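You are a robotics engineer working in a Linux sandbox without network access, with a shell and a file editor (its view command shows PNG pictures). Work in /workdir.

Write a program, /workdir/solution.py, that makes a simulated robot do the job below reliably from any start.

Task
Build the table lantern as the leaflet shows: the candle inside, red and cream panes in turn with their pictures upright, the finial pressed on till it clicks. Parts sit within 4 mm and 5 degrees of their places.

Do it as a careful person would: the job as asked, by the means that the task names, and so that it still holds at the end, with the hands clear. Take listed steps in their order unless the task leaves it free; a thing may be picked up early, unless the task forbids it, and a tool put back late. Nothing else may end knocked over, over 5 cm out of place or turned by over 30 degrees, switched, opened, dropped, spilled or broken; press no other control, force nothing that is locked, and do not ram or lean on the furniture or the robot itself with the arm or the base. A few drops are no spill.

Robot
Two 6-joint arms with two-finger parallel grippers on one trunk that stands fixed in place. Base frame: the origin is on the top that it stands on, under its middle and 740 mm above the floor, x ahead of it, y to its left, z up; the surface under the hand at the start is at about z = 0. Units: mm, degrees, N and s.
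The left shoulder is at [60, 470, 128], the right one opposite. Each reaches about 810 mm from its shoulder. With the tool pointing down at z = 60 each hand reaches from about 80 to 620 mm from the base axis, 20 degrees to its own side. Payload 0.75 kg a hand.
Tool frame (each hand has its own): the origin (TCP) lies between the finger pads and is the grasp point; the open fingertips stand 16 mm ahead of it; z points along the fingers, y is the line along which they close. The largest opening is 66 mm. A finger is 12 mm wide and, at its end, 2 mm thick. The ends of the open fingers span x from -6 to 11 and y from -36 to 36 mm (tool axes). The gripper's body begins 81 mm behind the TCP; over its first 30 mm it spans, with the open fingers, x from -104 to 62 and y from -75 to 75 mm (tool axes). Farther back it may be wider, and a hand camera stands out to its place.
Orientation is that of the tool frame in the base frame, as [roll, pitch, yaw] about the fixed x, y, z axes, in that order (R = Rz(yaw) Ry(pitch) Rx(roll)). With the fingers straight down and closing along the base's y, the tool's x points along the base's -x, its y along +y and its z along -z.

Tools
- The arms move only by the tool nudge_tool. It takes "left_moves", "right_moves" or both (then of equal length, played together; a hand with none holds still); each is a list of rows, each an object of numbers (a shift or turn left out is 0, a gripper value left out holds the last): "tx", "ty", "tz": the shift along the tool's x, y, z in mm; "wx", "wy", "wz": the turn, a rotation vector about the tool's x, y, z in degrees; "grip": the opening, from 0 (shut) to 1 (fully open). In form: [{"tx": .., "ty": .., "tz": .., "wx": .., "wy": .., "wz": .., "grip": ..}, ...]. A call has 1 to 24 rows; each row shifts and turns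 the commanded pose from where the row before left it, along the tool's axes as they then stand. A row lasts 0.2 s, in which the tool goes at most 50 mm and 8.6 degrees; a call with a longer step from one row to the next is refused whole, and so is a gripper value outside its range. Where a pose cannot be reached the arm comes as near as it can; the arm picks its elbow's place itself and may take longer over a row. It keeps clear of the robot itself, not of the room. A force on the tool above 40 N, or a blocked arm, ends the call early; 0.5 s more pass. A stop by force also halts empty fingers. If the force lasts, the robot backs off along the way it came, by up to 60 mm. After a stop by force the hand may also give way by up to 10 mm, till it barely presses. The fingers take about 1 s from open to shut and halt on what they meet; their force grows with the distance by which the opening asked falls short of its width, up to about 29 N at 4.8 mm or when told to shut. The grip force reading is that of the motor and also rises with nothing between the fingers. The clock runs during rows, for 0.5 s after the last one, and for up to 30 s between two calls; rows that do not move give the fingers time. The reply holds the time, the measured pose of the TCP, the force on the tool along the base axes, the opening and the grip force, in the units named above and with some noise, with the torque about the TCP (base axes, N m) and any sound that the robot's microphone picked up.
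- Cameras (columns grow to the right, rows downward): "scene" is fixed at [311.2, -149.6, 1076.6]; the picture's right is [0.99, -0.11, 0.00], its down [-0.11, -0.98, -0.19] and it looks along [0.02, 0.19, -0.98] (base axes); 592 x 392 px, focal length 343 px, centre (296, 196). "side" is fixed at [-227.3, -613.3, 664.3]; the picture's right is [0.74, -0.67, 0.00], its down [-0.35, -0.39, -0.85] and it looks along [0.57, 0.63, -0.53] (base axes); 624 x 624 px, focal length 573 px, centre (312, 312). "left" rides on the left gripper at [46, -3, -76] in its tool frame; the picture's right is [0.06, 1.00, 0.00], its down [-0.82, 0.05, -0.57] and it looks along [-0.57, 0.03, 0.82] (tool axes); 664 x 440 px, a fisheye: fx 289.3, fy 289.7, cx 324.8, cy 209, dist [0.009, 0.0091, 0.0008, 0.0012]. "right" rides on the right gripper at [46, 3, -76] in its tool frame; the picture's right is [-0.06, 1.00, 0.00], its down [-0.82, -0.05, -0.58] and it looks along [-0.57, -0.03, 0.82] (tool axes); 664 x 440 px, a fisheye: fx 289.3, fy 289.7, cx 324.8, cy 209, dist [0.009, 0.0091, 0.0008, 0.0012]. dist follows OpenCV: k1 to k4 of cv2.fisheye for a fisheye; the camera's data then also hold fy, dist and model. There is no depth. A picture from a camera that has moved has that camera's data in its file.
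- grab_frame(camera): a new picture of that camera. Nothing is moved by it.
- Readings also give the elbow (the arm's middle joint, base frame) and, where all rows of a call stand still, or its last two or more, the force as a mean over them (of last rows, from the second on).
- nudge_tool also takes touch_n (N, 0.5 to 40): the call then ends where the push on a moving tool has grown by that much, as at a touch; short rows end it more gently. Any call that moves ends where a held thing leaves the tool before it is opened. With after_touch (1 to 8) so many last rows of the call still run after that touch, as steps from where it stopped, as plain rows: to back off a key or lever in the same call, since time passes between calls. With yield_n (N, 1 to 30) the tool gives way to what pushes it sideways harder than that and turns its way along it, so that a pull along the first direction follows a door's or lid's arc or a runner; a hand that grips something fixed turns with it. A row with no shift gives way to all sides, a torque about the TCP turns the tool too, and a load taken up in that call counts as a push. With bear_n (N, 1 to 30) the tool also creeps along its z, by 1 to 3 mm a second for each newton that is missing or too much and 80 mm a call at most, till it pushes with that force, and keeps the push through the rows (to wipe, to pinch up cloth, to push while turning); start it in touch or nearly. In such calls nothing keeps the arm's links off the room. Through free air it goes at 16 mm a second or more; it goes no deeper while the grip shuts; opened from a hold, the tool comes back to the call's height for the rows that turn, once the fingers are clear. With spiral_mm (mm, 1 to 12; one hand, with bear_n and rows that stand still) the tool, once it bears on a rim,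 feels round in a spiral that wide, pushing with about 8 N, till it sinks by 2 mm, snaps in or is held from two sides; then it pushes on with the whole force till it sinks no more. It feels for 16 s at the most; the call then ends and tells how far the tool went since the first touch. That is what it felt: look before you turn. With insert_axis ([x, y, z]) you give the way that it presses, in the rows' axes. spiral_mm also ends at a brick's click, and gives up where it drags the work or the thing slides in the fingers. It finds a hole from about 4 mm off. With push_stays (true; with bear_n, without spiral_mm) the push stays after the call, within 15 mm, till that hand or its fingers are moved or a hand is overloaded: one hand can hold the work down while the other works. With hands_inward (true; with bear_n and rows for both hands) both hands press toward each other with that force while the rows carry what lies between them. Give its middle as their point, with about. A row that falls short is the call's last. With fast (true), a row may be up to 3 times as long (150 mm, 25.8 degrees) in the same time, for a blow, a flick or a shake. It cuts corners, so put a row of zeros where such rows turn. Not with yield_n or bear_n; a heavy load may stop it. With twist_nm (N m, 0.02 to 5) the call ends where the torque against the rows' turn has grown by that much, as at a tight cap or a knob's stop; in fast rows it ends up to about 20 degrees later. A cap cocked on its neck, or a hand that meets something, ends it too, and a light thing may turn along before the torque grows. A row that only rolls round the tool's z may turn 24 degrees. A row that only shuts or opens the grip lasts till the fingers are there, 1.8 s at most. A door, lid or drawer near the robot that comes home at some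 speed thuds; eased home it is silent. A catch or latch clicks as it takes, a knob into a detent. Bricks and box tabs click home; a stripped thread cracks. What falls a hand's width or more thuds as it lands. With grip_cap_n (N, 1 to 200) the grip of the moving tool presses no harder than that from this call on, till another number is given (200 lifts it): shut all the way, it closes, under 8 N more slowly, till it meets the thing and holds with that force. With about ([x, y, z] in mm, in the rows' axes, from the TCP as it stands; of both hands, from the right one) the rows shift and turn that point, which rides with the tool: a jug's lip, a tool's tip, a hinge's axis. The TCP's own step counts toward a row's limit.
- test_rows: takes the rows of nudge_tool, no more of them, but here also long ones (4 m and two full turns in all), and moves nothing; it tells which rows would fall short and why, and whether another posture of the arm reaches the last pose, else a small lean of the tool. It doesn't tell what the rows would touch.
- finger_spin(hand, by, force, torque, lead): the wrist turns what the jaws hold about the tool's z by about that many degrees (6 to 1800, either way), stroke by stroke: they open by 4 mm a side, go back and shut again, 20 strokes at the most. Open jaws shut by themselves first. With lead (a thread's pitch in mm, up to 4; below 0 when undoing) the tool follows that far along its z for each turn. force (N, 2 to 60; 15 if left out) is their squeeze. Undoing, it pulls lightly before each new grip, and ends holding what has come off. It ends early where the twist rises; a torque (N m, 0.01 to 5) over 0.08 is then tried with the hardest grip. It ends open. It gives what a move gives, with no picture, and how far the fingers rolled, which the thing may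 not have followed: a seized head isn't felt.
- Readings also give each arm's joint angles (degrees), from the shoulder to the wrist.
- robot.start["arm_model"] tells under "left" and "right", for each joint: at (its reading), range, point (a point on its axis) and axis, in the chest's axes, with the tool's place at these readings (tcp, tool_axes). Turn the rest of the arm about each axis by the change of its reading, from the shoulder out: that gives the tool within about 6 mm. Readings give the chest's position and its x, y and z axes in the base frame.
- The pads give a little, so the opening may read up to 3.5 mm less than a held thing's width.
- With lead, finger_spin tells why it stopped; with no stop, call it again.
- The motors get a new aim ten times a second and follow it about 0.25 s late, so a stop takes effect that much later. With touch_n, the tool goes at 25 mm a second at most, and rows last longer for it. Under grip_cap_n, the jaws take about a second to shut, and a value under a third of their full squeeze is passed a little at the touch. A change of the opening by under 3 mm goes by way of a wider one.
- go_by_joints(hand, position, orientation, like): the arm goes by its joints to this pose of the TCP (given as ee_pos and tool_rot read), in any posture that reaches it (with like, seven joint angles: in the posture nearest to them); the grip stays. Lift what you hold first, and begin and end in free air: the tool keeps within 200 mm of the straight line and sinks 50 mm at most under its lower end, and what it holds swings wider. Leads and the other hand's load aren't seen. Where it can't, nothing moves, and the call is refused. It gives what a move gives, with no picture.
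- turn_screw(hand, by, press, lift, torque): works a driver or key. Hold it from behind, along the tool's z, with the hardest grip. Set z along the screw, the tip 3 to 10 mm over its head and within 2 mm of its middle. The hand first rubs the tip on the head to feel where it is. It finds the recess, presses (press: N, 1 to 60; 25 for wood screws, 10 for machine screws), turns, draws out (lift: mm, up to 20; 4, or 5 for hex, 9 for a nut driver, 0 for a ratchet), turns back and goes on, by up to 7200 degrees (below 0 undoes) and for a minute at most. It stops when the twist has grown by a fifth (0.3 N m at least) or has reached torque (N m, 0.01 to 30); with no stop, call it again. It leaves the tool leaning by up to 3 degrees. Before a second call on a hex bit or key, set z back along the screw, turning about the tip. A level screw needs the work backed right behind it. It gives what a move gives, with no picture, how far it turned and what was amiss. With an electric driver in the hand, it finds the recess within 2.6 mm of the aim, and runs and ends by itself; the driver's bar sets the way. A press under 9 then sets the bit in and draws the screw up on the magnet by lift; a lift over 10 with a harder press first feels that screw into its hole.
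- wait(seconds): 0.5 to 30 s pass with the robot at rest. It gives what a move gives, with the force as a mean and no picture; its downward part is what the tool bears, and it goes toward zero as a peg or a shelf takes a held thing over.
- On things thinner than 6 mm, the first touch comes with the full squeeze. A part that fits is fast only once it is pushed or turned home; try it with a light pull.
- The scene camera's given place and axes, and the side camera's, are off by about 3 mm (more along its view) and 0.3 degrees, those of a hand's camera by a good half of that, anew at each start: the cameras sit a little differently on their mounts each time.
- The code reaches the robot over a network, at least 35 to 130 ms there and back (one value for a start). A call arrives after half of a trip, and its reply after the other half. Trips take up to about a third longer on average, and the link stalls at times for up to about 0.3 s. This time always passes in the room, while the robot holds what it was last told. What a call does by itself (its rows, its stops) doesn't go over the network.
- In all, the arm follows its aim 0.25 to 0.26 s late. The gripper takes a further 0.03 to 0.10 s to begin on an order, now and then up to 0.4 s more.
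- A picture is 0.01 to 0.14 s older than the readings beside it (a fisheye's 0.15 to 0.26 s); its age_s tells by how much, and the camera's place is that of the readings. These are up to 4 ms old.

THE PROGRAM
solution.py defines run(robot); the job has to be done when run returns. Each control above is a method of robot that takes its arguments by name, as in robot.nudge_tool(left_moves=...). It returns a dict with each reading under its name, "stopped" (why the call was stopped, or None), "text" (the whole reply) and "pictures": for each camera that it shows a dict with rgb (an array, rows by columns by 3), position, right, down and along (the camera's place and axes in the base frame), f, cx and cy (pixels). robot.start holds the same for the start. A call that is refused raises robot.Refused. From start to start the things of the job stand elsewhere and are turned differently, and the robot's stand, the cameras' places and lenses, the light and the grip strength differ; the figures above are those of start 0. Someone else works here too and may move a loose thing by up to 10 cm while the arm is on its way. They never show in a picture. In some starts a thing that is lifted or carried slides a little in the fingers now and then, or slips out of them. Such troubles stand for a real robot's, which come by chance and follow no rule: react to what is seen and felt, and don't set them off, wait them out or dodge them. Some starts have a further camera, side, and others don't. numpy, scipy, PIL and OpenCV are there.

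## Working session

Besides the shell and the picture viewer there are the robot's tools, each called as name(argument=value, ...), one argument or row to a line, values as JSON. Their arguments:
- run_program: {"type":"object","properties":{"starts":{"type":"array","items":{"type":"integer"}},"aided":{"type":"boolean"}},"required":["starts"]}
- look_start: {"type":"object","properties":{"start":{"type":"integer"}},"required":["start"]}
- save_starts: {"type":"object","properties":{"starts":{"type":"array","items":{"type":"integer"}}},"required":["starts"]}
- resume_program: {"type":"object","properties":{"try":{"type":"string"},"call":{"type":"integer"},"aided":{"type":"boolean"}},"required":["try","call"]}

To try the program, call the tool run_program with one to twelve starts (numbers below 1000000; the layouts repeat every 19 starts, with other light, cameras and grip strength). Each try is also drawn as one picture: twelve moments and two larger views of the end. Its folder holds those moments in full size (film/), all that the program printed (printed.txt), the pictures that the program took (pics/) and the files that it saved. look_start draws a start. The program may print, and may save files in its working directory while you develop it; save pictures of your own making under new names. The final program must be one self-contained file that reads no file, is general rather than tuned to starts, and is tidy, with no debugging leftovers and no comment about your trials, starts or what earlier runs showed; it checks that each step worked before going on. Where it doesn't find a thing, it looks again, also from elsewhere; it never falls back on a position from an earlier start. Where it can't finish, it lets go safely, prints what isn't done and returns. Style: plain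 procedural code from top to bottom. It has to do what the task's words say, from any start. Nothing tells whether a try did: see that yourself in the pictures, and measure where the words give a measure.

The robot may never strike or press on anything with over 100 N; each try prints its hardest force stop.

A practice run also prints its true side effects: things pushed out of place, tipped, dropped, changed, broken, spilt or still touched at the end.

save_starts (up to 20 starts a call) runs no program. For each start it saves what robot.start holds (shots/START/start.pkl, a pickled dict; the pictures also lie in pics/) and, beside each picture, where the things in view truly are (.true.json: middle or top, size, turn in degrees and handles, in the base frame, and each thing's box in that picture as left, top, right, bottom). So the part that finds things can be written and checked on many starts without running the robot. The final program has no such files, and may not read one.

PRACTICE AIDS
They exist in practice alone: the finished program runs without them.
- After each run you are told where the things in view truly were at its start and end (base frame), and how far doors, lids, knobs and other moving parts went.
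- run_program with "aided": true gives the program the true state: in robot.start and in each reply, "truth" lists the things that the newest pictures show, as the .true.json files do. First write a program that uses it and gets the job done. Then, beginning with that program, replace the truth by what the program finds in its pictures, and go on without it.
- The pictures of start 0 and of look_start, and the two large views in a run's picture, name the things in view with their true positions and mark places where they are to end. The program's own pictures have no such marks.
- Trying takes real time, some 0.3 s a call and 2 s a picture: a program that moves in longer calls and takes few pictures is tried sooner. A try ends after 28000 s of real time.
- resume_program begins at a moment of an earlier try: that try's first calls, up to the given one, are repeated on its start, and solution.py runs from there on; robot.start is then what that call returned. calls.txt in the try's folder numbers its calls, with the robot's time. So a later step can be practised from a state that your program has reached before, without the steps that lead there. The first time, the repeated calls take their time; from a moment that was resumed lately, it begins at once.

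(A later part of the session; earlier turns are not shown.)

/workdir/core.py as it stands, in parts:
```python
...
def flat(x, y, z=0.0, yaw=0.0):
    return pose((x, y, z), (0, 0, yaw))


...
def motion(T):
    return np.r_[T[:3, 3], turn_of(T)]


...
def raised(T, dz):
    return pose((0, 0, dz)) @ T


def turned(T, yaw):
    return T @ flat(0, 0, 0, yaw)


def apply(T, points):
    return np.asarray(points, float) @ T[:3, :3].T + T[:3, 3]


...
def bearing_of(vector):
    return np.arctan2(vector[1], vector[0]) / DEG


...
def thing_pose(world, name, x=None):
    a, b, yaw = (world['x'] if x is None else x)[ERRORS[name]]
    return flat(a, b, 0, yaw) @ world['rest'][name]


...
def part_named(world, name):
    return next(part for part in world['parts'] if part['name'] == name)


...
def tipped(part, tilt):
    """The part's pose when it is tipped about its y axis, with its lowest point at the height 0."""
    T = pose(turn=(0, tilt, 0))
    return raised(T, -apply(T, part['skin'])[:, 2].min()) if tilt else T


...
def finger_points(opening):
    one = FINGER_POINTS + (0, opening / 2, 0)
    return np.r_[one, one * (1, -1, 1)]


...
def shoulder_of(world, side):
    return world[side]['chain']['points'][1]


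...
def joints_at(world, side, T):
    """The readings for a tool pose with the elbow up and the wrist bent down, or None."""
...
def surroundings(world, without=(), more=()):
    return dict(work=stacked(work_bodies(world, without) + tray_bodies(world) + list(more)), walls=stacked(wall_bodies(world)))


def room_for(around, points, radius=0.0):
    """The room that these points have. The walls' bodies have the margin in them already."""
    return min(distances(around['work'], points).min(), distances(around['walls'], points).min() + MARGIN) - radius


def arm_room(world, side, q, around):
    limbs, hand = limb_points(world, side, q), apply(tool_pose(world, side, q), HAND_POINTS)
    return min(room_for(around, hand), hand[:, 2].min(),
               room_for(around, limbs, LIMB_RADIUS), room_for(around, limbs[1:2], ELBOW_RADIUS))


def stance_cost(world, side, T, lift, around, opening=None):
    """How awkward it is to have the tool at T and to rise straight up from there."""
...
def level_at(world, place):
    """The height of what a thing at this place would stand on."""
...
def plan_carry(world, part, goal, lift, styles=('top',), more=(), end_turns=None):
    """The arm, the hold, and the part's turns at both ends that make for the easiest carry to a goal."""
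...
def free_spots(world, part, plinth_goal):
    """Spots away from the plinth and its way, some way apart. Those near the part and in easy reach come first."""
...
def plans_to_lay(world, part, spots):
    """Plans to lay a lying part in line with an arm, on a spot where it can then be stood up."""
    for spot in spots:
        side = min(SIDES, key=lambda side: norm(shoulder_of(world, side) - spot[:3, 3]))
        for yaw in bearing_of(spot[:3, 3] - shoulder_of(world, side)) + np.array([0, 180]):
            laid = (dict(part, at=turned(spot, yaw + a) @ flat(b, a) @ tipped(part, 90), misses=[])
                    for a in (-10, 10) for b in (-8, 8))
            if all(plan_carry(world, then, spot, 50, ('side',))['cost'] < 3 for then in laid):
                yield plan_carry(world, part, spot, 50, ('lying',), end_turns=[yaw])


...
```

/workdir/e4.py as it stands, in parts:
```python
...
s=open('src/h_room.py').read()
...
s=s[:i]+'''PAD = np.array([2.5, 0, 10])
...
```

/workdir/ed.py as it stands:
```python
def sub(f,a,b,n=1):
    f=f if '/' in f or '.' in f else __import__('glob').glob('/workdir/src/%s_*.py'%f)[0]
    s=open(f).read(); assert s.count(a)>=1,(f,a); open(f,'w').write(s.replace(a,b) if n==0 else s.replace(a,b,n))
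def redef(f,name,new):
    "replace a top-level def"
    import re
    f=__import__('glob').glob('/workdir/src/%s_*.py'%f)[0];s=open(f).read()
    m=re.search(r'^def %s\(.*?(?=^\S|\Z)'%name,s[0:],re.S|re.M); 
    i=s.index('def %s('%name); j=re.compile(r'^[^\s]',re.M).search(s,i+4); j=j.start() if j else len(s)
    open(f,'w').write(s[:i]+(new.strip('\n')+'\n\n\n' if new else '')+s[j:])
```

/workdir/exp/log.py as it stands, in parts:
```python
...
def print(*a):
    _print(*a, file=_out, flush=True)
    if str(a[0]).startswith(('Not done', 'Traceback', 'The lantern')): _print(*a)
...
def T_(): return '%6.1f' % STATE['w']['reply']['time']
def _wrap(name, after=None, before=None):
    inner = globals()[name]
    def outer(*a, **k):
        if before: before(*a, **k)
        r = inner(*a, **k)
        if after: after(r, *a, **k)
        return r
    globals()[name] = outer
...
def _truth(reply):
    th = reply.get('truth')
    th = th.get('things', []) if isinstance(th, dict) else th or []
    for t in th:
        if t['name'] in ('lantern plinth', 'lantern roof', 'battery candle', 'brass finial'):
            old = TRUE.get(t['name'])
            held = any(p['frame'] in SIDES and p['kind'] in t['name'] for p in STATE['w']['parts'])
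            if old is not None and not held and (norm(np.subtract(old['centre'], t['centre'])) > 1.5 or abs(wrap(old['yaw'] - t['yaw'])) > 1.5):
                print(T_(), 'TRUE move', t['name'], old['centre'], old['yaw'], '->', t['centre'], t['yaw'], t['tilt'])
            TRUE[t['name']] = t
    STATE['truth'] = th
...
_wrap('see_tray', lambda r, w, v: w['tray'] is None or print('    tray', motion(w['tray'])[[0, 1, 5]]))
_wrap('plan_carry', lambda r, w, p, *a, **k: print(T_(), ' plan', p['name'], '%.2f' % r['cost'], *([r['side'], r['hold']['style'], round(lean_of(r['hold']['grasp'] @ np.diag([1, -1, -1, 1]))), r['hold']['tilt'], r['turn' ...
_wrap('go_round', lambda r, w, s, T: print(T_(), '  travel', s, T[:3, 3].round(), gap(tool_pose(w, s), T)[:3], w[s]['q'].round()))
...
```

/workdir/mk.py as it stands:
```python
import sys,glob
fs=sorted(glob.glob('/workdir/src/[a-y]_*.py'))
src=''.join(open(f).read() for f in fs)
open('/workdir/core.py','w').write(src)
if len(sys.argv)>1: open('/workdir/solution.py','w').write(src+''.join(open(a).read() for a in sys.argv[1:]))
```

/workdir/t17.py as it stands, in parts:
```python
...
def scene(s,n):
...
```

```bash
cd /workdir && cat > t18.py <<'EOF'
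import sys;sys.argv=['',1,0]
exec(open('t17.py').read())
w,L=scene(17,'finial');p=part_named(w,'finial')
spot=flat(270,-205,level_at(w,np.array([270,-205])));print(spot[:3,3],thing_pose(w,'plinth')[:2,3],motion(w['tray']))
for yaw in bearing_of(spot[:3,3]-shoulder_of(w,'right'))+np.array([0,180]):
  for a,b in((0,0),(10,8),(-10,-8)):
    p['at']=turned(spot,yaw+a)@flat(b,a)@tipped(p,90)
    print(yaw,a,b,[ (s[:2,3],round(plan_carry(w,p,s,50,('side',))['cost'],1)) for s in [spot]+free_spots(w,p,None)[:5]])
EOF
python3 t18.py
```

```text
bad 0
[ 270. -205.    5.] [186.  14.] [ 279. -278.    0.    0.    0.    0.]
51.61535753937037 0 0 [(array([ 270., -205.]), np.float64(1.7)), (array([ 270., -205.]), np.float64(1.7)), (array([ 310., -245.]), np.float64(1.9)), (array([ 210., -205.]), np.float64(1.7)), (array([ 350., -205.]), np.float64(1.9)), (array([ 250., -265.]), np.float64(1.8))]
51.61535753937037 10 8 [(array([ 270., -205.]), inf), (array([ 270., -205.]), inf), (array([ 310., -245.]), inf), (array([ 210., -205.]), inf), (array([ 350., -205.]), inf), (array([ 250., -265.]), inf)]
51.61535753937037 -10 -8 [(array([ 270., -205.]), np.float64(1.6)), (array([ 290., -205.]), np.float64(1.6)), (array([ 330., -245.]), np.float64(2.0)), (array([ 230., -205.]), np.float64(1.6)), (array([ 270., -265.]), np.float64(1.6)), (array([ 330., -305.]), np.float64(1.6))]
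231.61535753937036 0 0 [(array([ 270., -205.]), inf), (array([ 270., -205.]), inf), (array([ 310., -245.]), inf), (array([ 230., -245.]), inf), (array([ 270., -285.]), inf), (array([ 350., -285.]), inf)]
231.61535753937036 10 8 [(array([ 270., -205.]), np.float64(2.9)), (array([ 270., -225.]), np.float64(2.9)), (array([ 310., -265.]), np.float64(3.1)), (array([ 210., -205.]), np.float64(3.0)), (array([ 230., -265.]), np.float64(3.1)), (array([ 330., -205.]), np.float64(3.3))]
231.61535753937036 -10 -8 [(array([ 270., -205.]), np.float64(2.8)), (array([ 250., -205.]), np.float64(2.8)), (array([ 290., -245.]), np.float64(2.9)), (array([ 330., -205.]), np.float64(3.2)), (array([ 210., -245.]), np.float64(3.0)), (array([ 330., -285.]), np.float64(2.9))]
```

```bash
cd /workdir && cat > t18.py <<'EOF'
import sys;sys.argv=['',1,0]
exec(open('t17.py').read())
w,L=scene(17,'finial');p=part_named(w,'finial')
spot=flat(270,-205,5);around=surroundings(w,['finial'])
for yaw in 51.6+np.array([0,180]):
  for a,b in((0,0),(10,8),(-10,-8)):
    T0=turned(spot,yaw+a)@flat(b,a)@tipped(p,90)
    for h in [h for h in p['holds'] if h['style']=='side']:
      for t in (0,180):
        T=turned(T0,t)@h['grasp']
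        if T[2,2]>0: continue
        q=joints_at(w,'right',T);q2=joints_at(w,'right',raised(T,50))
        print(round(yaw),a,b,h['tilt'],t,q if q is None else q.round(),q2 if q2 is None else q2.round(),*([round(arm_room(w,'right',x,around)) for x in(q,q2) if x is not None]),round(room_for(around,apply(T,finger_points(38)))),round(stance_cost(w,'right',T,50,around,38),1))
EOF
python3 t18.py
```

```text
bad 0
52 0 0 22 0 [52. 26. 97.  0. 82. -0.] [52. 22. 93. -0. 90. -0.] 33 33 13 0.2
52 0 0 -27 180 [ 52.  29.  94.   0.  87. 180.] [ 52.  24.  91.   0.  95. 180.] 34 34 16 inf
52 0 0 14 0 [52. 33. 88.  0. 93. -0.] [ 52.  29.  86.  -0. 101.  -0.] 31 34 12 0.2
52 0 0 -18 180 [ 52.  36.  86.   0.  99. 180.] [ 52.  31.  83.   0. 106. 180.] 24 34 15 inf
52 0 0 27 0 [ 52.  23. 101.   0.  76.  -0.] [52. 18. 97. -0. 84. -0.] 33 34 13 0.1
52 10 8 22 0 [55. 27. 95. -3. 83. -5.] [55. 23. 92. -3. 90. -6.] 13 18 11 inf
52 10 8 -27 180 [ 55.  30.  92.  -3.  88. 175.] [ 55.  25.  89.  -3.  96. 174.] 15 17 12 inf
52 10 8 14 0 [56. 34. 87. -3. 94. -5.] [ 56.  30.  84.  -3. 101.  -6.] 17 13 8 inf
52 10 8 -18 180 [ 56.  37.  84.  -4.  99. 175.] [ 56.  32.  81.  -4. 106. 174.] 15 9 9 inf
52 10 8 27 0 [55. 24. 99. -2. 77. -6.] [55. 19. 96. -2. 85. -6.] 10 23 11 inf
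52 -10 -8 22 0 [48. 25. 99.  3. 81.  5.] [48. 20. 96.  3. 89.  6.] 42 54 22 0.0
52 -10 -8 -27 180 [  48.   27.   97.    3.   86. -175.] [  48.   23.   94.    3.   94. -174.] 41 54 22 inf
52 -10 -8 14 0 [48. 32. 92.  3. 92.  5.] [48. 27. 89.  4. 99.  6.] 18 54 17 0.9
52 -10 -8 -18 180 [  48.   34.   89.    4.   97. -175.] [  48.   29.   86.    4.  104. -174.] 24 54 18 inf
52 -10 -8 27 0 [ 48.  21. 103.   2.  75.   6.] [ 48.  17. 100.   2.  83.   6.] 53 54 25 0.0
232 0 0 22 0 [  52.   -4.  142.   -0.   16. -180.] [  52.  -12.  138.   -0.   29. -180.] 42 92 38 inf
232 0 0 -27 180 [ 52.  -5. 145.  -0.  10.  -0.] [ 52. -13. 141.  -0.  22.  -0.] 50 91 37 inf
232 0 0 14 0 [  52.   -5.  150.   -3.    0. -177.] [  52.  -15.  146.   -0.   14. -180.] 18 68 41 inf
232 0 0 -18 180 [ 52.  -5. 152.   0.  -7.  -0.] [ 52. -16. 148.  -0.   7.   0.] 36 74 38 inf
232 0 0 27 0 [  52.   -2.  138.   -0.   24. -180.] [  52.  -10.  134.   -0.   35. -180.] 54 95 36 inf
232 10 8 22 0 [ 45.  -4. 143.  23.  19. 143.] [ 45. -12. 139.  14.  30. 152.] 42 92 56 1.4
232 10 8 -27 180 [ 44.  -5. 145.  40.  14. -54.] [ 44. -14. 141.  21.  25. -35.] 54 91 52 inf
232 10 8 14 0 [ 42.  -5. 150.  80.  11.  84.] [ 42. -15. 146.  35.  19. 130.] 31 68 52 inf
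232 10 8 -18 180 [  41.   -5.  152.  112.   14. -128.] [ 41. -16. 149.  55.  16. -70.] 37 74 49 inf
232 10 8 27 0 [ 46.  -3. 139.  13.  25. 153.] [ 46. -10. 135.   9.  36. 158.] 54 104 53 1.4
232 -10 -8 22 0 [  58.   -2.  140.  -21.   19. -146.] [  58.  -10.  136.  -13.   30. -154.] 42 78 22 1.2
232 -10 -8 -27 180 [ 58.  -2. 142. -37.  14.  51.] [ 58. -11. 139. -20.  25.  33.] 41 81 21 inf
232 -10 -8 14 0 [ 60.  -3. 147. -77.  11. -88.] [  60.  -12.  143.  -34.   19. -132.] 18 68 24 inf
232 -10 -8 -18 180 [  61.   -3.  149. -112.   13.  127.] [ 61. -13. 146. -54.  15.  68.] 35 74 22 inf
232 -10 -8 27 0 [  57.   -0.  136.  -12.   25. -155.] [  57.   -8.  132.   -9.   37. -159.] 54 73 21 1.3
```

```bash
cd /workdir && cat > e6.py <<'EOF'
from ed import *
sub('k',"+ np.array([0, 180]):\n            laid","+ np.array([0, -30, 30]):\n            laid")
sub('k','"""Plans to lay a lying part in line with an arm, on a spot where it can then be stood up."""','"""Plans to lay a lying part, its head away from an arm, on a spot where it can then be stood up."""')
EOF
python3 e6.py && python3 mk.py && (timeout 570 python3 t17.py 1 36 > o1.txt 2>&1 & timeout 570 python3 t17.py 2 36 > o2.txt 2>&1; wait); cat o1.txt o2.txt | grep -E "NONE|lying.*lying|bad|Error|line"; cat o1.txt o2.txt | awk '{print $NF}' | tr '\n' ' '
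```

```text
3 finial [ 135. -311.] -68 room 1 NONE 18s
9 finial [122. -29.] -57 room 25 NONE 10s
bad 2
8 finial [ 128. -394.] -157 room 0 NONE 18s
10 finial [79. -1.] 130 room 0 NONE 31s
bad 2
17s 27s 6s 7s 26s 31s 7s 1s 9s 28s 18s 6s 34s 0s 0s 0s 4s 10s 0s 3s 7s 10s 3s 2s 8s 1s 0s 12s 0s 0s 0s 4s 0s 3s 0s 3s 2 1s 1s 0s 11s 26s 1s 1s 2s 3s 1s 1s 13s 10s 13s 18s 1s 8s 2s 17s 31s 6s 12s 1s 1s 1s 1s 1s 1s 6s 1s 7s 1s 8s 9s 1s 1s 2 
```

```bash
cd /workdir && sed -i "s/\*(\[r\['side'\], r\['hold'\]\['style'\],/*([r['side'], r['hold']['style'], r['hold']['cost'],/" exp/log.py && python3 - <<'EOF'
s=open('/workdir/exp/log.py').read()
s=s.replace("_wrap('plan_carry', lambda r, w, p, *a, **k: print(T_(), ' plan'","_wrap('grip', before=lambda w, p, r: print(T_(), ' plan'")
s=s.replace("_wrap('grip', before=lambda","_wrap('grip', before=lambda")
open('/workdir/exp/log.py','w').write(s)
EOF
grep -n "' plan'" exp/log.py; python3 mk.py exp/drop.py exp/log.py; timeout 500 python3 off.py 1 3 9 12 16 18
```

```text
71:_wrap('grip', before=lambda w, p, r: print(T_(), ' plan', p['name'], '%.2f' % r['cost'], *([r['side'], r['hold']['style'], r['hold']['cost'], round(lean_of(r['hold']['grasp'] @ np.diag([1, -1, -1, 1]))), r['hold']['tilt'], r['turn'], round(yaw_of(r['end']))] if 'side' in r else [])))
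1 drag[-94.  29.] ca0.6r10 fi0.0r10 pa0.5l20 pa0.7l20 pa0.7l15 pa0.2l20 pa0.3l20 pa0.1l20 po0.6l28 po0.4l20 po0.2l20 po0.2l20 po0.2l20 po0.3l20 ro0.1r10 fi0.0r10 cpu 7 sim 587
3 drag[-54.  24.] ca0.1r10 fi2.1r20 pa0.5l20 pa0.8l20 pa1.2l20 pa0.3l20 pa0.4l20 pa0.3l20 po0.7l28 po0.8l28 po0.2l20 po0.7l20 po1.5l28 po2.1l28 ro0.1r10 fi2.0r20 cpu 9 sim 629
9 drag[-37.  48.] ca0.1r10 fiinf ASIDE fi1.8rb10 fi0.1r10 pa0.4l20 pa0.8l20 pa1.2l20 pa0.3l20 pa0.4l20 pa0.5l20 po0.6l28 po0.5l20 po0.3l20 po1.0l28 po2.2l28 po1.4l28 ro0.1r10 fi0.1r10 cpu 9 sim 654
12 drag[-76.   8.] ca0.3r10 fiinf ASIDE fi0.0r10 fi0.0l10 pa0.5l20 pa0.6l20 pa0.6l20 pa0.3l20 pa0.2l20 pa0.1l20 po0.5l20 po0.6l20 po0.2l20 po0.2l20 po0.3l20 po0.4l20 ro0.3r20 fi0.0l10 cpu 7 sim 618
16 drag[-43.   3.] ca0.0r10 fi1.8r20 pa0.5l20 pa0.6l20 pa0.7l20 pa0.4l20 pa0.4l20 pa0.2l20 po0.7l28 po0.8l28 po0.2l20 po0.2l20 po0.3l20 po0.4l20 ro0.4r20 fi1.7r20 cpu 7 sim 589
18 drag[-20.  46.] ca0.1r10 fi0.3r10 pa0.7l20 pa0.7l20 pa0.6l15 pa0.1l20 pa0.2l20 pa0.2l20 po0.6l28 po0.7l28 po0.2l20 po0.2l20 po0.2l20 po0.3l20 ro0.0r10 fi0.2r10 cpu 6 sim 592
```

run_program(
  starts=[1,4,6,16,18,9],
  aided=true,
)

```text
start 1: the program ran to its end; ended at 429 s after 266 calls; force stops 0; side effects: none; picture: runs/023_start1/film.png
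truly, at the start (base frame, mm): lantern plinth middle [329.0, -9.0, 13.0], turned -79.0 degrees; battery candle middle [139.0, -270.0, 38.0], turned 69.0 degrees; lantern post middle [241.0, 372.0, 69.0], turned -90.0 degrees; red pane middle [346.0, 350.0, 62.0], turned -90.0 degrees; lantern post middle [241.0, 327.0, 69.0], turned -90.0 degrees; cream pane middle [436.0, 350.0, 62.0], turned -90.0 degrees; lantern post middle [241.0, 282.0, 69.0], turned -90.0 degrees; red pane middle [346.0, 260.0, 62.0], turned -90.0 degrees; lantern post middle [241.0, 237.0, 69.0], turned -90.0 degrees; cream pane middle [436.0, 260.0, 62.0], turned -90.0 degrees; lantern post middle [241.0, 192.0, 69.0], turned -90.0 degrees; red pane middle [346.0, 170.0, 62.0], turned -90.0 degrees; lantern post middle [241.0, 147.0, 69.0], turned -90.0 degrees; cream pane middle [436.0, 170.0, 62.0], turned -90.0 degrees; lantern roof middle [320.0, -324.0, 41.0], turned 123.0 degrees; brass finial middle [456.0, -95.0, 20.0], turned 2.0 degrees
truly, at the end (base frame, mm): lantern plinth middle [250.0, 18.0, 13.0], turned -81.0 degrees; battery candle middle [250.0, 17.0, 48.0], turned -70.0 degrees; lantern post middle [241.0, 372.0, 69.0], turned -90.0 degrees; red pane middle [346.0, 350.0, 62.0], turned -90.0 degrees; lantern post middle [241.0, 327.0, 69.0], turned -90.0 degrees; cream pane middle [436.0, 350.0, 62.0], turned -90.0 degrees; lantern post middle [241.0, 282.0, 69.0], turned -90.0 degrees; red pane middle [346.0, 260.0, 62.0], turned -90.0 degrees; lantern post middle [241.0, 237.0, 69.0], turned -90.0 degrees; cream pane middle [436.0, 260.0, 62.0], turned -90.0 degrees; lantern post middle [241.0, 192.0, 69.0], turned -90.0 degrees; red pane middle [346.0, 170.0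, 62.0], turned -90.0 degrees; lantern post middle [241.0, 147.0, 69.0], turned -90.0 degrees; cream pane middle [436.0, 170.0, 62.0], turned -90.0 degrees; lantern roof middle [321.0, -325.0, 41.0], turned 3.0 degrees; brass finial middle [129.0, -125.0, 20.0], turned 37.0 degrees
The lantern: finial ready [[   0.    131.65]
 [   0.   -122.52]
 [   1.      2.03]]
The lantern: roof [ 307.15 -366.69   24.79    0.35   -0.43  123.16] 0.4577145873797433
The lantern: roof [ 305.44 -367.21   11.09   -4.08    0.03    3.56] 4.075761061059038
The lantern: roof in hand [ 0.55  0.77 -0.17 -0.04  0.05 -0.06]

start 4: the program ran to its end; ended at 752 s after 433 calls; force stops 0; side effects: none; picture: runs/023_start4/film.png
truly, at the start (base frame, mm): lantern plinth middle [367.0, 33.0, 13.0], turned -64.0 degrees; battery candle middle [164.0, 56.0, 38.0], turned 98.0 degrees; lantern post middle [291.0, 422.0, 69.0], turned -90.0 degrees; red pane middle [396.0, 400.0, 62.0], turned -90.0 degrees; lantern post middle [291.0, 377.0, 69.0], turned -90.0 degrees; cream pane middle [486.0, 400.0, 62.0], turned -90.0 degrees; lantern post middle [291.0, 332.0, 69.0], turned -90.0 degrees; red pane middle [396.0, 310.0, 62.0], turned -90.0 degrees; lantern post middle [291.0, 287.0, 69.0], turned -90.0 degrees; cream pane middle [486.0, 310.0, 62.0], turned -90.0 degrees; lantern post middle [291.0, 242.0, 69.0], turned -90.0 degrees; red pane middle [396.0, 220.0, 62.0], turned -90.0 degrees; lantern post middle [291.0, 197.0, 69.0], turned -90.0 degrees; cream pane middle [486.0, 220.0, 62.0], turned -90.0 degrees; lantern roof middle [425.0, -219.0, 41.0], turned 100.0 degrees; brass finial middle [201.0, -138.0, 20.0], turned 74.0 degrees
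truly, at the end (base frame, mm): lantern plinth middle [288.0, 32.0, 13.0], turned -64.0 degrees; battery candle middle [287.0, 32.0, 48.0], turned -99.0 degrees; lantern post middle [291.0, 422.0, 69.0], turned -90.0 degrees; red pane middle [396.0, 400.0, 62.0], turned -90.0 degrees; lantern post middle [291.0, 377.0, 69.0], turned -90.0 degrees; cream pane middle [486.0, 400.0, 62.0], turned -90.0 degrees; lantern post middle [291.0, 332.0, 69.0], turned -90.0 degrees; red pane middle [396.0, 310.0, 62.0], turned -90.0 degrees; lantern post middle [291.0, 287.0, 69.0], turned -90.0 degrees; cream pane middle [486.0, 310.0, 62.0], turned -90.0 degrees; lantern post middle [291.0, 242.0, 69.0], turned -90.0 degrees; red pane middle [396.0, 220.0, 62.0], turned -90.0 degrees; lantern post middle [291.0, 197.0, 69.0], turned -90.0 degrees; cream pane middle [486.0, 220.0, 62.0], turned -90.0 degrees; lantern roof middle [427.0, -220.0, 41.0], turned 40.0 degrees; brass finial middle [155.0, -144.0, 20.0], turned 112.0 degrees
The lantern: finial ready [[   0.    149.96]
 [   0.   -142.67]
 [   1.      0.79]]
The lantern: roof [ 399.52 -332.47   24.41    0.4    -0.19   41.11] 0.4357674413251468
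The lantern: roof [ 402.39 -331.65   10.95   -4.06   -0.87  -19.57] 4.135891489383206
The lantern: roof in hand [ 0.34 -0.28 -0.13 -0.06 -0.53 -0.31]

start 6: the program ran to its end; ended at 368 s after 229 calls; force stops 0; side effects: none; picture: runs/023_start6/film.png
truly, at the start (base frame, mm): lantern plinth middle [229.0, -12.0, 13.0], turned -20.0 degrees; battery candle middle [-12.0, -195.0, 38.0], turned -121.0 degrees; lantern post middle [191.0, 372.0, 69.0], turned -90.0 degrees; red pane middle [296.0, 350.0, 62.0], turned -90.0 degrees; lantern post middle [191.0, 327.0, 69.0], turned -90.0 degrees; cream pane middle [386.0, 350.0, 62.0], turned -90.0 degrees; lantern post middle [191.0, 282.0, 69.0], turned -90.0 degrees; red pane middle [296.0, 260.0, 62.0], turned -90.0 degrees; lantern post middle [191.0, 237.0, 69.0], turned -90.0 degrees; cream pane middle [386.0, 260.0, 62.0], turned -90.0 degrees; lantern post middle [191.0, 192.0, 69.0], turned -90.0 degrees; red pane middle [296.0, 170.0, 62.0], turned -90.0 degrees; lantern post middle [191.0, 147.0, 69.0], turned -90.0 degrees; cream pane middle [386.0, 170.0, 62.0], turned -90.0 degrees; lantern roof middle [323.0, -280.0, 41.0], turned -90.0 degrees; brass finial middle [204.0, -281.0, 25.0], turned 78.0 degrees
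truly, at the end (base frame, mm): lantern plinth middle [227.0, 15.0, 13.0], turned -22.0 degrees; battery candle middle [227.0, 14.0, 48.0], turned 12.0 degrees; lantern post middle [191.0, 372.0, 69.0], turned -90.0 degrees; red pane middle [296.0, 350.0, 62.0], turned -90.0 degrees; lantern post middle [191.0, 327.0, 69.0], turned -90.0 degrees; cream pane middle [386.0, 350.0, 62.0], turned -90.0 degrees; lantern post middle [191.0, 282.0, 69.0], turned -90.0 degrees; red pane middle [296.0, 260.0, 62.0], turned -90.0 degrees; lantern post middle [191.0, 237.0, 69.0], turned -90.0 degrees; cream pane middle [386.0, 260.0, 62.0], turned -90.0 degrees; lantern post middle [191.0, 192.0, 69.0], turned -90.0 degrees; red pane middle [296.0, 170.0, 62.0], turned -90.0 degrees; lantern post middle [191.0, 147.0, 69.0], turned -90.0 degrees; cream pane middle [386.0, 170.0, 62.0], turned -90.0 degrees; lantern roof middle [323.0, -279.0, 41.0], turned 150.0 degrees; brass finial middle [199.0, -273.0, 25.0], turned 100.0 degrees
The lantern: finial ready [[   0.    202.81]
 [   0.   -273.6 ]
 [   1.      6.52]]
The lantern: roof [ 307.54 -373.65   24.11    0.21    0.56   30.01] 0.5910654731764944
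The lantern: roof [ 307.18 -376.59   11.38   -3.88   -1.21  -31.87] 4.009568605518863
The lantern: roof in hand [ 0.8   0.46 -0.34  0.03 -0.04 -0.12]

start 16: the program ran to its end; ended at 494 s after 310 calls; force stops 0; side effects: none; picture: runs/023_start16/film.png
truly, at the start (base frame, mm): lantern plinth middle [338.0, 37.0, 13.0], turned -85.0 degrees; battery candle middle [177.0, 47.0, 38.0], turned 89.0 degrees; lantern post middle [228.0, 416.0, 69.0], turned -87.0 degrees; red pane middle [334.0, 399.0, 62.0], turned -87.0 degrees; lantern post middle [230.0, 371.0, 69.0], turned -87.0 degrees; cream pane middle [423.0, 403.0, 62.0], turned -87.0 degrees; lantern post middle [232.0, 326.0, 69.0], turned -87.0 degrees; red pane middle [338.0, 309.0, 62.0], turned -87.0 degrees; lantern post middle [234.0, 281.0, 69.0], turned -87.0 degrees; cream pane middle [428.0, 313.0, 62.0], turned -87.0 degrees; lantern post middle [236.0, 236.0, 69.0], turned -87.0 degrees; red pane middle [342.0, 219.0, 62.0], turned -87.0 degrees; lantern post middle [238.0, 192.0, 69.0], turned -87.0 degrees; cream pane middle [432.0, 223.0, 62.0], turned -87.0 degrees; lantern roof middle [274.0, -213.0, 41.0], turned -2.0 degrees; brass finial middle [177.0, -323.0, 25.0], turned 147.0 degrees
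truly, at the end (base frame, mm): lantern plinth middle [292.0, 33.0, 13.0], turned -85.0 degrees; battery candle middle [291.0, 34.0, 48.0], turned 69.0 degrees; lantern post middle [228.0, 416.0, 69.0], turned -87.0 degrees; red pane middle [334.0, 399.0, 62.0], turned -87.0 degrees; lantern post middle [230.0, 371.0, 69.0], turned -87.0 degrees; cream pane middle [423.0, 403.0, 62.0], turned -87.0 degrees; lantern post middle [232.0, 326.0, 69.0], turned -87.0 degrees; red pane middle [338.0, 309.0, 62.0], turned -87.0 degrees; lantern post middle [234.0, 281.0, 69.0], turned -87.0 degrees; cream pane middle [428.0, 313.0, 62.0], turned -87.0 degrees; lantern post middle [236.0, 236.0, 69.0], turned -87.0 degrees; red pane middle [342.0, 219.0, 62.0], turned -87.0 degrees; lantern post middle [238.0, 192.0, 69.0], turned -87.0 degrees; cream pane middle [432.0, 223.0, 62.0], turned -87.0 degrees; lantern roof middle [272.0, -213.0, 41.0], turned -123.0 degrees; brass finial middle [384.0, -309.0, 25.0], turned -158.0 degrees
The lantern: finial ready [[   0.    388.59]
 [   0.   -304.83]
 [   1.      4.91]]
The lantern: roof [ 247.55 -336.82   26.05    0.6    -0.15   58.48] 0.590751572609886
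The lantern: roof [ 245.64 -336.84   10.07   -4.97    0.38   -0.83] 4.984984872828612
The lantern: roof in hand [ 0.83 -0.21 -0.26 -0.08 -0.12  0.01]

start 18: the program ran to its end; ended at 303 s after 200 calls; force stops 0; side effects: none; picture: runs/023_start18/film.png
truly, at the start (base frame, mm): lantern plinth middle [255.0, -26.0, 13.0], turned 79.0 degrees; battery candle middle [134.0, -190.0, 38.0], turned 10.0 degrees; lantern post middle [241.0, 372.0, 69.0], turned -90.0 degrees; red pane middle [346.0, 350.0, 62.0], turned -90.0 degrees; lantern post middle [241.0, 327.0, 69.0], turned -90.0 degrees; cream pane middle [436.0, 350.0, 62.0], turned -90.0 degrees; lantern post middle [241.0, 282.0, 69.0], turned -90.0 degrees; red pane middle [346.0, 260.0, 62.0], turned -90.0 degrees; lantern post middle [241.0, 237.0, 69.0], turned -90.0 degrees; cream pane middle [436.0, 260.0, 62.0], turned -90.0 degrees; lantern post middle [241.0, 192.0, 69.0], turned -90.0 degrees; red pane middle [346.0, 170.0, 62.0], turned -90.0 degrees; lantern post middle [241.0, 147.0, 69.0], turned -90.0 degrees; cream pane middle [436.0, 170.0, 62.0], turned -90.0 degrees; lantern roof middle [373.0, -280.0, 41.0], turned -90.0 degrees; brass finial middle [255.0, -288.0, 25.0], turned -143.0 degrees
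truly, at the end (base frame, mm): lantern plinth middle [244.0, 17.0, 13.0], turned 76.0 degrees; battery candle middle [244.0, 16.0, 48.0], turned -46.0 degrees; lantern post middle [241.0, 372.0, 69.0], turned -90.0 degrees; red pane middle [346.0, 350.0, 62.0], turned -90.0 degrees; lantern post middle [241.0, 327.0, 69.0], turned -90.0 degrees; cream pane middle [436.0, 350.0, 62.0], turned -90.0 degrees; lantern post middle [241.0, 282.0, 69.0], turned -90.0 degrees; red pane middle [346.0, 260.0, 62.0], turned -90.0 degrees; lantern post middle [241.0, 237.0, 69.0], turned -90.0 degrees; cream pane middle [436.0, 260.0, 62.0], turned -90.0 degrees; lantern post middle [241.0, 192.0, 69.0], turned -90.0 degrees; red pane middle [346.0, 170.0, 62.0], turned -90.0 degrees; lantern post middle [241.0, 147.0, 69.0], turned -90.0 degrees; cream pane middle [436.0, 170.0, 62.0], turned -90.0 degrees; lantern roof middle [375.0, -282.0, 41.0], turned 150.0 degrees; brass finial middle [262.0, -294.0, 25.0], turned -143.0 degrees
The lantern: finial ready [[   0.    257.66]
 [   0.   -292.99]
 [   1.      5.15]]
The lantern: roof [ 350.36 -373.31   20.42   -0.01    0.1    29.68] 0.09625963281640743
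The lantern: roof [ 351.48 -373.76   11.14   -3.61   -1.3   -32.32] 3.7887088136659672
The lantern: roof in hand [-0.07  0.38 -0.47  0.05  0.04 -0.3 ]

start 9: the program ran to its end; ended at 541 s after 267 calls; force stops 0; side effects: none; picture: runs/023_start9/film.png
truly, at the start (base frame, mm): lantern plinth middle [272.0, -28.0, 13.0], turned -81.0 degrees; battery candle middle [56.0, -157.0, 38.0], turned -116.0 degrees; lantern post middle [141.0, 372.0, 69.0], turned -90.0 degrees; red pane middle [246.0, 350.0, 62.0], turned -90.0 degrees; lantern post middle [141.0, 327.0, 69.0], turned -90.0 degrees; cream pane middle [336.0, 350.0, 62.0], turned -90.0 degrees; lantern post middle [141.0, 282.0, 69.0], turned -90.0 degrees; red pane middle [246.0, 260.0, 62.0], turned -90.0 degrees; lantern post middle [141.0, 237.0, 69.0], turned -90.0 degrees; cream pane middle [336.0, 260.0, 62.0], turned -90.0 degrees; lantern post middle [141.0, 192.0, 69.0], turned -90.0 degrees; red pane middle [246.0, 170.0, 62.0], turned -90.0 degrees; lantern post middle [141.0, 147.0, 69.0], turned -90.0 degrees; cream pane middle [336.0, 170.0, 62.0], turned -90.0 degrees; lantern roof middle [273.0, -280.0, 41.0], turned -90.0 degrees; brass finial middle [81.0, -48.0, 20.0], turned 145.0 degrees
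truly, at the end (base frame, mm): lantern plinth middle [232.0, 16.0, 13.0], turned -83.0 degrees; battery candle middle [232.0, 16.0, 48.0], turned -139.0 degrees; lantern post middle [141.0, 372.0, 69.0], turned -90.0 degrees; red pane middle [246.0, 350.0, 62.0], turned -90.0 degrees; lantern post middle [141.0, 327.0, 69.0], turned -90.0 degrees; cream pane middle [336.0, 350.0, 62.0], turned -90.0 degrees; lantern post middle [141.0, 282.0, 69.0], turned -90.0 degrees; red pane middle [246.0, 260.0, 62.0], turned -90.0 degrees; lantern post middle [141.0, 237.0, 69.0], turned -90.0 degrees; cream pane middle [336.0, 260.0, 62.0], turned -90.0 degrees; lantern post middle [141.0, 192.0, 69.0], turned -90.0 degrees; red pane middle [246.0, 170.0, 62.0], turned -90.0 degrees; lantern post middle [141.0, 147.0, 69.0], turned -90.0 degrees; cream pane middle [336.0, 170.0, 62.0], turned -90.0 degrees; lantern roof middle [274.0, -279.0, 41.0], turned 90.0 degrees; brass finial middle [-21.0, -165.0, 11.0], turned 101.0 degrees
Not done neither arm can move the finial
The lantern: roof [ 251.11 -380.     28.16   -0.03   -0.48  -30.13] 0.4724542502079008
The lantern: roof [ 246.71 -381.9     7.74   -3.51   -0.75  -29.8 ] 3.5502450698258405
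The lantern: roof in hand [ 0.92 -0.08 -3.29  0.33 -0.46  1.97]
```

```bash
cd /workdir && for r in runs/023*; do echo "## $r"; grep -E "TRUE move (brass|batt)| plan (fin|can)|Trying|Not done|loose" $r/log.txt | sed 's/^ *//; s/array//g; s/  */ /g; s/TRUE move//' | cut -c1-130 | uniq | head -40; done
```

```text
## runs/023_start1
loose finial (([458.13, -89.59, -0.05]), ([0., 0., 1.]))
loose candle (([ 144.11, -265.88, -2.28]), ([0., 0., 1.]))
98.4 plan candle 0.57 right top 0.0 10 0 165.0 75
Trying again: the candle slipped out of the fingers.
135.9  battery candle [139.0, -273.0, 97.0] 69.0 -> [108.0, -261.0, 38.0] 65.0 0
loose candle (([ 112.68, -256.86, -1.32]), ([0., 0., 1.]))
139.0 plan candle 0.56 right top 0.0 10 0 180.0 75
197.2  battery candle [251.0, 18.0, 53.0] -65.0 -> [250.0, 17.0, 48.0] -70.0 0
197.2 plan finial 0.07 right top 0.0 10 0 45.0 45
Trying again: the finial slipped out of the fingers
229.8  brass finial [454.0, -95.0, 76.0] 2.0 -> [466.0, -48.0, 12.0] -10.0 90
loose finial (([465.38, -61.16, 11.44]), ([0.17, 0.99, 0. ]))
233.1 plan finial 1.13 right lying 0.5 110 90 0 48
278.8  brass finial [142.0, -117.0, 53.0] -44.0 -> [141.0, -114.0, 12.0] -42.0 90
loose finial (([ 131.35, -124.76, 12.87]), ([ 0.66, 0.75, -0.01]))
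282.1 plan finial 2.50 right side 0.5 70 27 0 -165
329.4  brass finial [119.0, -130.0, 63.0] 39.0 -> [129.0, -125.0, 20.0] 37.0 0
loose finial (([ 131.65, -122.52, 2.03]), ([0., 0., 1.]))
Trying again: the roof is not where it was.
## runs/023_start16
loose finial (([ 180.96, -321.94, 8.78]), ([0., 0., 1.]))
loose candle (([176.89, 48.77, -1.25]), ([0., 0., 1.]))
113.0  battery candle [177.0, 47.0, 38.0] 89.0 -> [175.0, 47.0, 38.0] 89.0 0
113.0 plan candle 0.02 left top 0.0 10 0 330.0 -30
Trying again: the candle slipped out of the fingers.
150.6  battery candle [175.0, 49.0, 84.0] 89.0 -> [150.0, 62.0, 19.0] 47.0 90
loose candle (([176.26, 38.25, 16.3 ]), ([-0.73, 0.68, 0. ]))
153.5 plan candle 1.73 left side 0.5 60 -14 180 -75
195.5  battery candle [108.0, 139.0, 80.0] 48.0 -> [112.0, 125.0, 38.0] 48.0 0
loose candle (([111.67, 126.01, -1.12]), ([0., 0., 1.]))
199.3 plan candle 0.00 left top 0.0 10 0 285.0 -30
244.1 plan finial 2.68 right ball 0.8 10 0 300.0 -30
Trying again: the finial slipped out of the fingers
287.7  brass finial [175.0, -323.0, 85.0] 147.0 -> [238.0, -339.0, 17.0] 45.0 90
loose finial (([ 228.58, -322.33, 17.45]), ([ 0.72, -0.69, -0.03]))
291.0 plan finial 2.07 right lying 0.0 90 90 0 27
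336.1  brass finial [404.0, -301.0, 58.0] 116.0 -> [401.0, -301.0, 17.0] 116.0 90
loose finial (([ 389.02, -306.1 , 18.31]), ([ 0.89, 0.45, -0.03]))
339.3 plan finial 2.15 right side 0.5 70 27 0 135
384.7  brass finial [377.0, -303.0, 67.0] -156.0 -> [384.0, -309.0, 25.0] -158.0 0
loose finial (([ 388.59, -304.83, 4.91]), ([0., 0., 1.]))
Trying again: the roof is not where it was.
## runs/023_start18
loose finial (([ 251.16, -287.43, 6.22]), ([0., 0., 1.]))
loose candle (([ 131.95, -186.98, -1.16]), ([0., 0., 1.]))
94.4 plan candle 0.06 right top 0.0 10 0 165.0 120
Trying again: the candle slipped out of the fingers.
128.7  battery candle [136.0, -190.0, 97.0] 10.0 -> [107.0, -175.0, 38.0] -16.0 0
loose candle (([ 103.04, -171.97, -0.25]), ([0., 0., 1.]))
131.7 plan candle 0.06 right top 0.0 10 0 165.0 120
171.5 plan finial 0.66 right top 0.0 10 0 330.0 165
Trying again: the finial slipped out of the fingers
209.0  brass finial [251.0, -288.0, 84.0] -143.0 -> [262.0, -294.0, 25.0] -143.0 0
loose finial (([ 257.66, -292.99, 5.15]), ([0., 0., 1.]))
Trying again: the roof is not where it was.
## runs/023_start4
loose finial (([ 195.6 , -136.81, 1.01]), ([0., 0., 1.]))
loose candle (([158.78, 57.46, -1.07]), ([0., 0., 1.]))
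107.2 plan candle 0.00 right top 0.0 10 0 105.0 90
Trying again: the candle slipped out of the fingers.
144.5  battery candle [167.0, 55.0, 92.0] 97.0 -> [174.0, 32.0, 19.0] 23.0 90
loose candle (([153.73, 66.93, 18.32]), ([ 0.4 , -0.92, -0.04]))
147.5 plan candle 3.13 left lying 1.5 90 90 15 -103
193.8  battery candle [148.0, 137.0, 64.0] -12.0 -> [151.0, 135.0, 19.0] -13.0 90
loose candle (([140.63, 116.39, 16.51]), ([0.21, 0.98, 0.03]))
197.0 plan candle 2.12 left side 0.5 60 -14 180 -90
238.7  battery candle [137.0, 156.0, 59.0] -51.0 -> [138.0, 173.0, 19.0] 0.0 90
loose candle (([131.5 , 153.39, 16.01]), ([-0.01, 1. , 0.04]))
Trying again: neither arm can carry the candle to its place.
242.5 plan candle 3.51 left side 0.5 70 14 0 15
293.7  battery candle [21.0, 178.0, 63.0] -130.0 -> [38.0, 190.0, 19.0] 103.0 90
loose candle None
loose candle (([ 66.65, 198.13, 16.19]), ([-0.97, -0.23, -0. ]))
313.7 plan candle 1.82 left side 0.5 60 -14 180 -45
357.6  battery candle [32.0, 178.0, 78.0] -34.0 -> [41.0, 167.0, 38.0] -35.0 0
loose candle (([ 34.05, 166.98, -0.55]), ([0., 0., 1.]))
361.1 plan candle 0.05 left top 0.0 10 0 0.0 -60
408.5 plan finial 0.03 right top 0.0 10 0 165.0 90
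Trying again: the finial slipped out of the fingers
450.0  brass finial [200.0, -141.0, 75.0] 74.0 -> [146.0, -139.0, 12.0] 74.0 90
loose finial (([266.69, 207.62, 17.64]), ([0.98, 0. , 0.19]))
Trying again: neither arm can move the finial.
loose finial (([281.28, 228.82, 24.66]), ([ 0.08, -0.97, -0.22]))
Trying again: neither arm can move the finial.
loose finial (([277.2 , 218.42, 23.23]), ([ 0.81, 0.52, -0.27]))
Trying again: neither arm can move the finial.
loose finial (([294.63, 247.05, 29.36]), ([-0.67, 0.39, -0.63]))
Trying again: neither arm can move the finial.
loose finial (([247.09, 107.13, 18.54]), ([ 0.43, -0.89, -0.12]))
Trying again: neither arm can move the finial.
loose finial (([242.85, 109.3 , 15.23]), ([ 0.57, -0.82, -0.01]))
Trying again: neither arm can move the finial.
loose finial (([245.59, 105.84, 19.08]), ([ 0.51, -0.84, -0.18]))
Trying again: neither arm can move the finial.
loose finial None
loose finial (([ 159.48, -143.03, 12.69]), ([-0.97, 0.25, -0.01]))
## runs/023_start6
loose finial (([ 208.24, -281.58, 5.1 ]), ([0., 0., 1.]))
loose candle (([ -9.34, -191.25, 0.7 ]), ([0., 0., 1.]))
96.5 plan candle 0.07 right top 0.0 10 0 15.0 90
Trying again: the candle slipped out of the fingers.
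131.9  battery candle [-12.0, -196.0, 96.0] -121.0 -> [-38.0, -223.0, 19.0] -64.0 90
loose candle (([ -2.87, -203.96, 19.36]), ([-0.9 , -0.43, -0.03]))
135.2 plan candle 1.58 right side 0.5 60 -14 180 120
181.5  battery candle [-28.0, -212.0, 81.0] -39.0 -> [-33.0, -207.0, 38.0] -40.0 0
loose candle (([ -31.31, -203.33, 0.78]), ([0., 0., 1.]))
184.8 plan candle 0.07 right top 0.0 10 0 15.0 90
234.0 plan finial 0.68 right top 0.0 10 0 315.0 -15
Trying again: the finial slipped out of the fingers
260.8  brass finial [204.0, -281.0, 25.0] 78.0 -> [199.0, -273.0, 25.0] 100.0 0
loose finial (([ 202.81, -273.6 , 6.52]), ([0., 0., 1.]))
Trying again: the roof is not where it was.
## runs/023_start9
loose finial (([ 80.55, -49.09, -0.3 ]), ([0., 0., 1.]))
loose candle (([ 54.11, -156.86, -0.88]), ([0., 0., 1.]))
99.6 plan candle 0.05 right top 0.0 10 0 75.0 75
Trying again: the right arm was held up (it fell short).
171.1 plan finial 1.81 right ball 0.8 10 0 195.0 0
Trying again: the finial slipped out of the fingers
227.7  brass finial [82.0, -49.0, 77.0] 145.0 -> [-21.0, -165.0, 11.0] 101.0 98
loose finial None
loose finial (([335.07, 386.51, 19.11]), ([ 0., -1., -0.]))
Trying again: neither arm can move the finial.
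loose finial None
loose finial (([362.36, 371.89, 22.69]), ([-0.95, 0.07, -0.29]))
Trying again: neither arm can move the finial.
loose finial (([350.31, 370.95, 32.73]), ([-0.69, 0.26, -0.68]))
Trying again: neither arm can move the finial.
loose finial (([223.89, -64.59, 15.02]), ([0.78, 0.61, 0.09]))
Trying again: neither arm can move the finial.
loose finial (([228.44, -41.86, 20.57]), ([-0.38, -0.85, -0.36]))
Trying again: neither arm can move the finial.
loose finial (([227.89, -66.57, 17.71]), ([ 0.04, 1. , -0.07]))
Trying again: neither arm can move the finial.
loose finial None
loose finial (([334.76, 386.41, 19.91]), ([ 0.01, -1. , -0.03]))
Trying again: neither arm can move the finial.
loose finial None
loose finial (([362.09, 363.6 , 25.32]), ([-0.89, -0. , -0.46]))
Not done neither arm can move the finial
Trying again: the roof is not where it was.
```

```bash
cd /workdir && cat lg.py; grep -B12 -E "loose (candle|finial)" runs/023_start4/log.txt | grep -vE "fit [0-9]+ (finial|candle)|tray|settle|go_on" | cut -c1-150 | sed -n 20,75p
```

```text
from dv import *
def load_log(run):
    run=glob.glob(f'runs/{run}*')[0] if not os.path.isdir(f'runs/{run}') else f'runs/{run}'
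    return pickle.load(open(f'{run}/log.pkl','rb'))
def view_of(e):
    v=e['v']
    if 'rgb' not in v:
        v['rgb']=(cv2.imdecode(e['jpg'],1) if 'jpg' in e else e['rgb']).astype(np.float32);v['light']=(v['rgb']/255)**GAMMA
    return v
def outline_of(n):
    return (lambda eye: placed_edges(ROOF_SEAT, roof_outline(eye - ROOF_SEAT[:3, 3]))) if n=='lantern' else getattr(core,n+'_outline')
def draw(e,s=1,boxp=None):
    v=view_of(e);items=[]
    for f in e.get('fits',[]):
        ed=f['edges']
        items.append(apply(v['T']@inv(f['cam'])@f['r']['T'],ed[:,:3]))
    return show(v,items,s,boxp or (0,0,v['rgb'].shape[1],v['rgb'].shape[0]))
if __name__=='__main__':
    L=load_log(sys.argv[1]);nc=int(sys.argv[2]);s=float(sys.argv[3])
    ims=[]
    for a in sys.argv[4:]:
        i,_,b=a.partition(':');b=tuple(map(int,b.split(','))) if b else None
        e=L[int(i.rstrip('n'))]
        im=draw(dict(e,fits=[]) if i.endswith('n') else e,s,b);cv2.putText(im,'%s %s %.0f'%(i,e['tag'],e['time']),(5,15),0,0.5,(255,255,255));ims.append(im)
    save('v/a.png',ims,nc)
--
    loose candle (array([140.63, 116.39,  16.51]), array([0.21, 0.98, 0.03]))
--
    loose candle (array([131.5 , 153.39,  16.01]), array([-0.01,  1.  ,  0.04]))
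--
 285.5   grip left 50 50.5
 287.1 locate candle
 292.6   travel left [ 19. 177. 260.] [-2.21  0.48  1.29] [ 99. -12.  97.   1.  91.   1.]
 293.7 TRUE move battery candle [21.0, 178.0, 63.0] -130.0 -> [38.0, 190.0, 19.0] 103.0 90
 293.7 confirm_small candle [ 47.5 195. ]
 295.8   travel left [ 48. 195. 145.] [0.03 0.47 2.64] [ 93. -14. 120.   1.  70.   0.]
    loose candle None
 296.9 confirm_small candle [ 137.5 -462.5]
 302.0   travel left [270. 470. 268.] [-1.46 -1.07  1.95] [ -1. -35. 114.   3.  87.  -1.]
 303.9   travel right [ 137. -462.  145.] [2.7  2.69 0.75] [  8. -59. 147.  -3.  89.   4.]
    loose candle None
--
    loose candle (array([ 66.65, 198.13,  16.19]), array([-0.97, -0.23, -0.  ]))
--
 351.6   grip left 50 50.2
 353.2 locate candle
 356.5   travel left [ 24. 181. 260.] [-2.86  5.54 -0.62] [ 98. -13.  99.   1.  92.   1.]
 357.6 TRUE move battery candle [32.0, 178.0, 78.0] -34.0 -> [41.0, 167.0, 38.0] -35.0 0
 357.6 confirm_small candle [ 35. 165.]
 360.0   travel left [ 38. 196. 141.] [0.07 0.3  0.78] [ 95. -23. 131.   1.  54.   1.]
    loose candle (array([ 34.05, 166.98,  -0.55]), array([0., 0., 1.]))
--
    loose finial (array([266.69, 207.62,  17.64]), array([0.98, 0.  , 0.19]))
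--
    loose finial (array([281.28, 228.82,  24.66]), array([ 0.08, -0.97, -0.22]))
--
    loose finial (array([277.2 , 218.42,  23.23]), array([ 0.81,  0.52, -0.27]))
--
    loose finial (array([294.63, 247.05,  29.36]), array([-0.67,  0.39, -0.63]))
--
    loose finial (array([247.09, 107.13,  18.54]), array([ 0.43, -0.89, -0.12]))
--
    loose finial (array([242.85, 109.3 ,  15.23]), array([ 0.57, -0.82, -0.01]))
--
    loose finial (array([245.59, 105.84,  19.08]), array([ 0.51, -0.84, -0.18]))
--
    loose finial None
--
    loose finial None
--
    loose finial None
--
    loose finial (array([ 159.48, -143.03,   12.69]), array([-0.97,  0.25, -0.01]))
--
 654.5   grip right 36 35.7
 656.0 locate finial
 658.7   travel right [ 132. -218.  251.] [-1.64 -3.58  2.39] [ 76. -29. 114.  -4.  78.   2.]
 659.8 TRUE move brass finial [155.0, -153.0, 63.0] 115.0 -> [155.0, -144.0, 20.0] 112.0 0
 659.8 confirm_small finial [ 150. -145.]
 661.7   travel right [ 142. -175.  141.] [ 1.95 -0.08  0.4 ] [ 76. -17. 126.  -5.  54.   4.]
    loose finial (array([ 149.96, -142.67,    0.79]), array([0., 0., 1.]))
```

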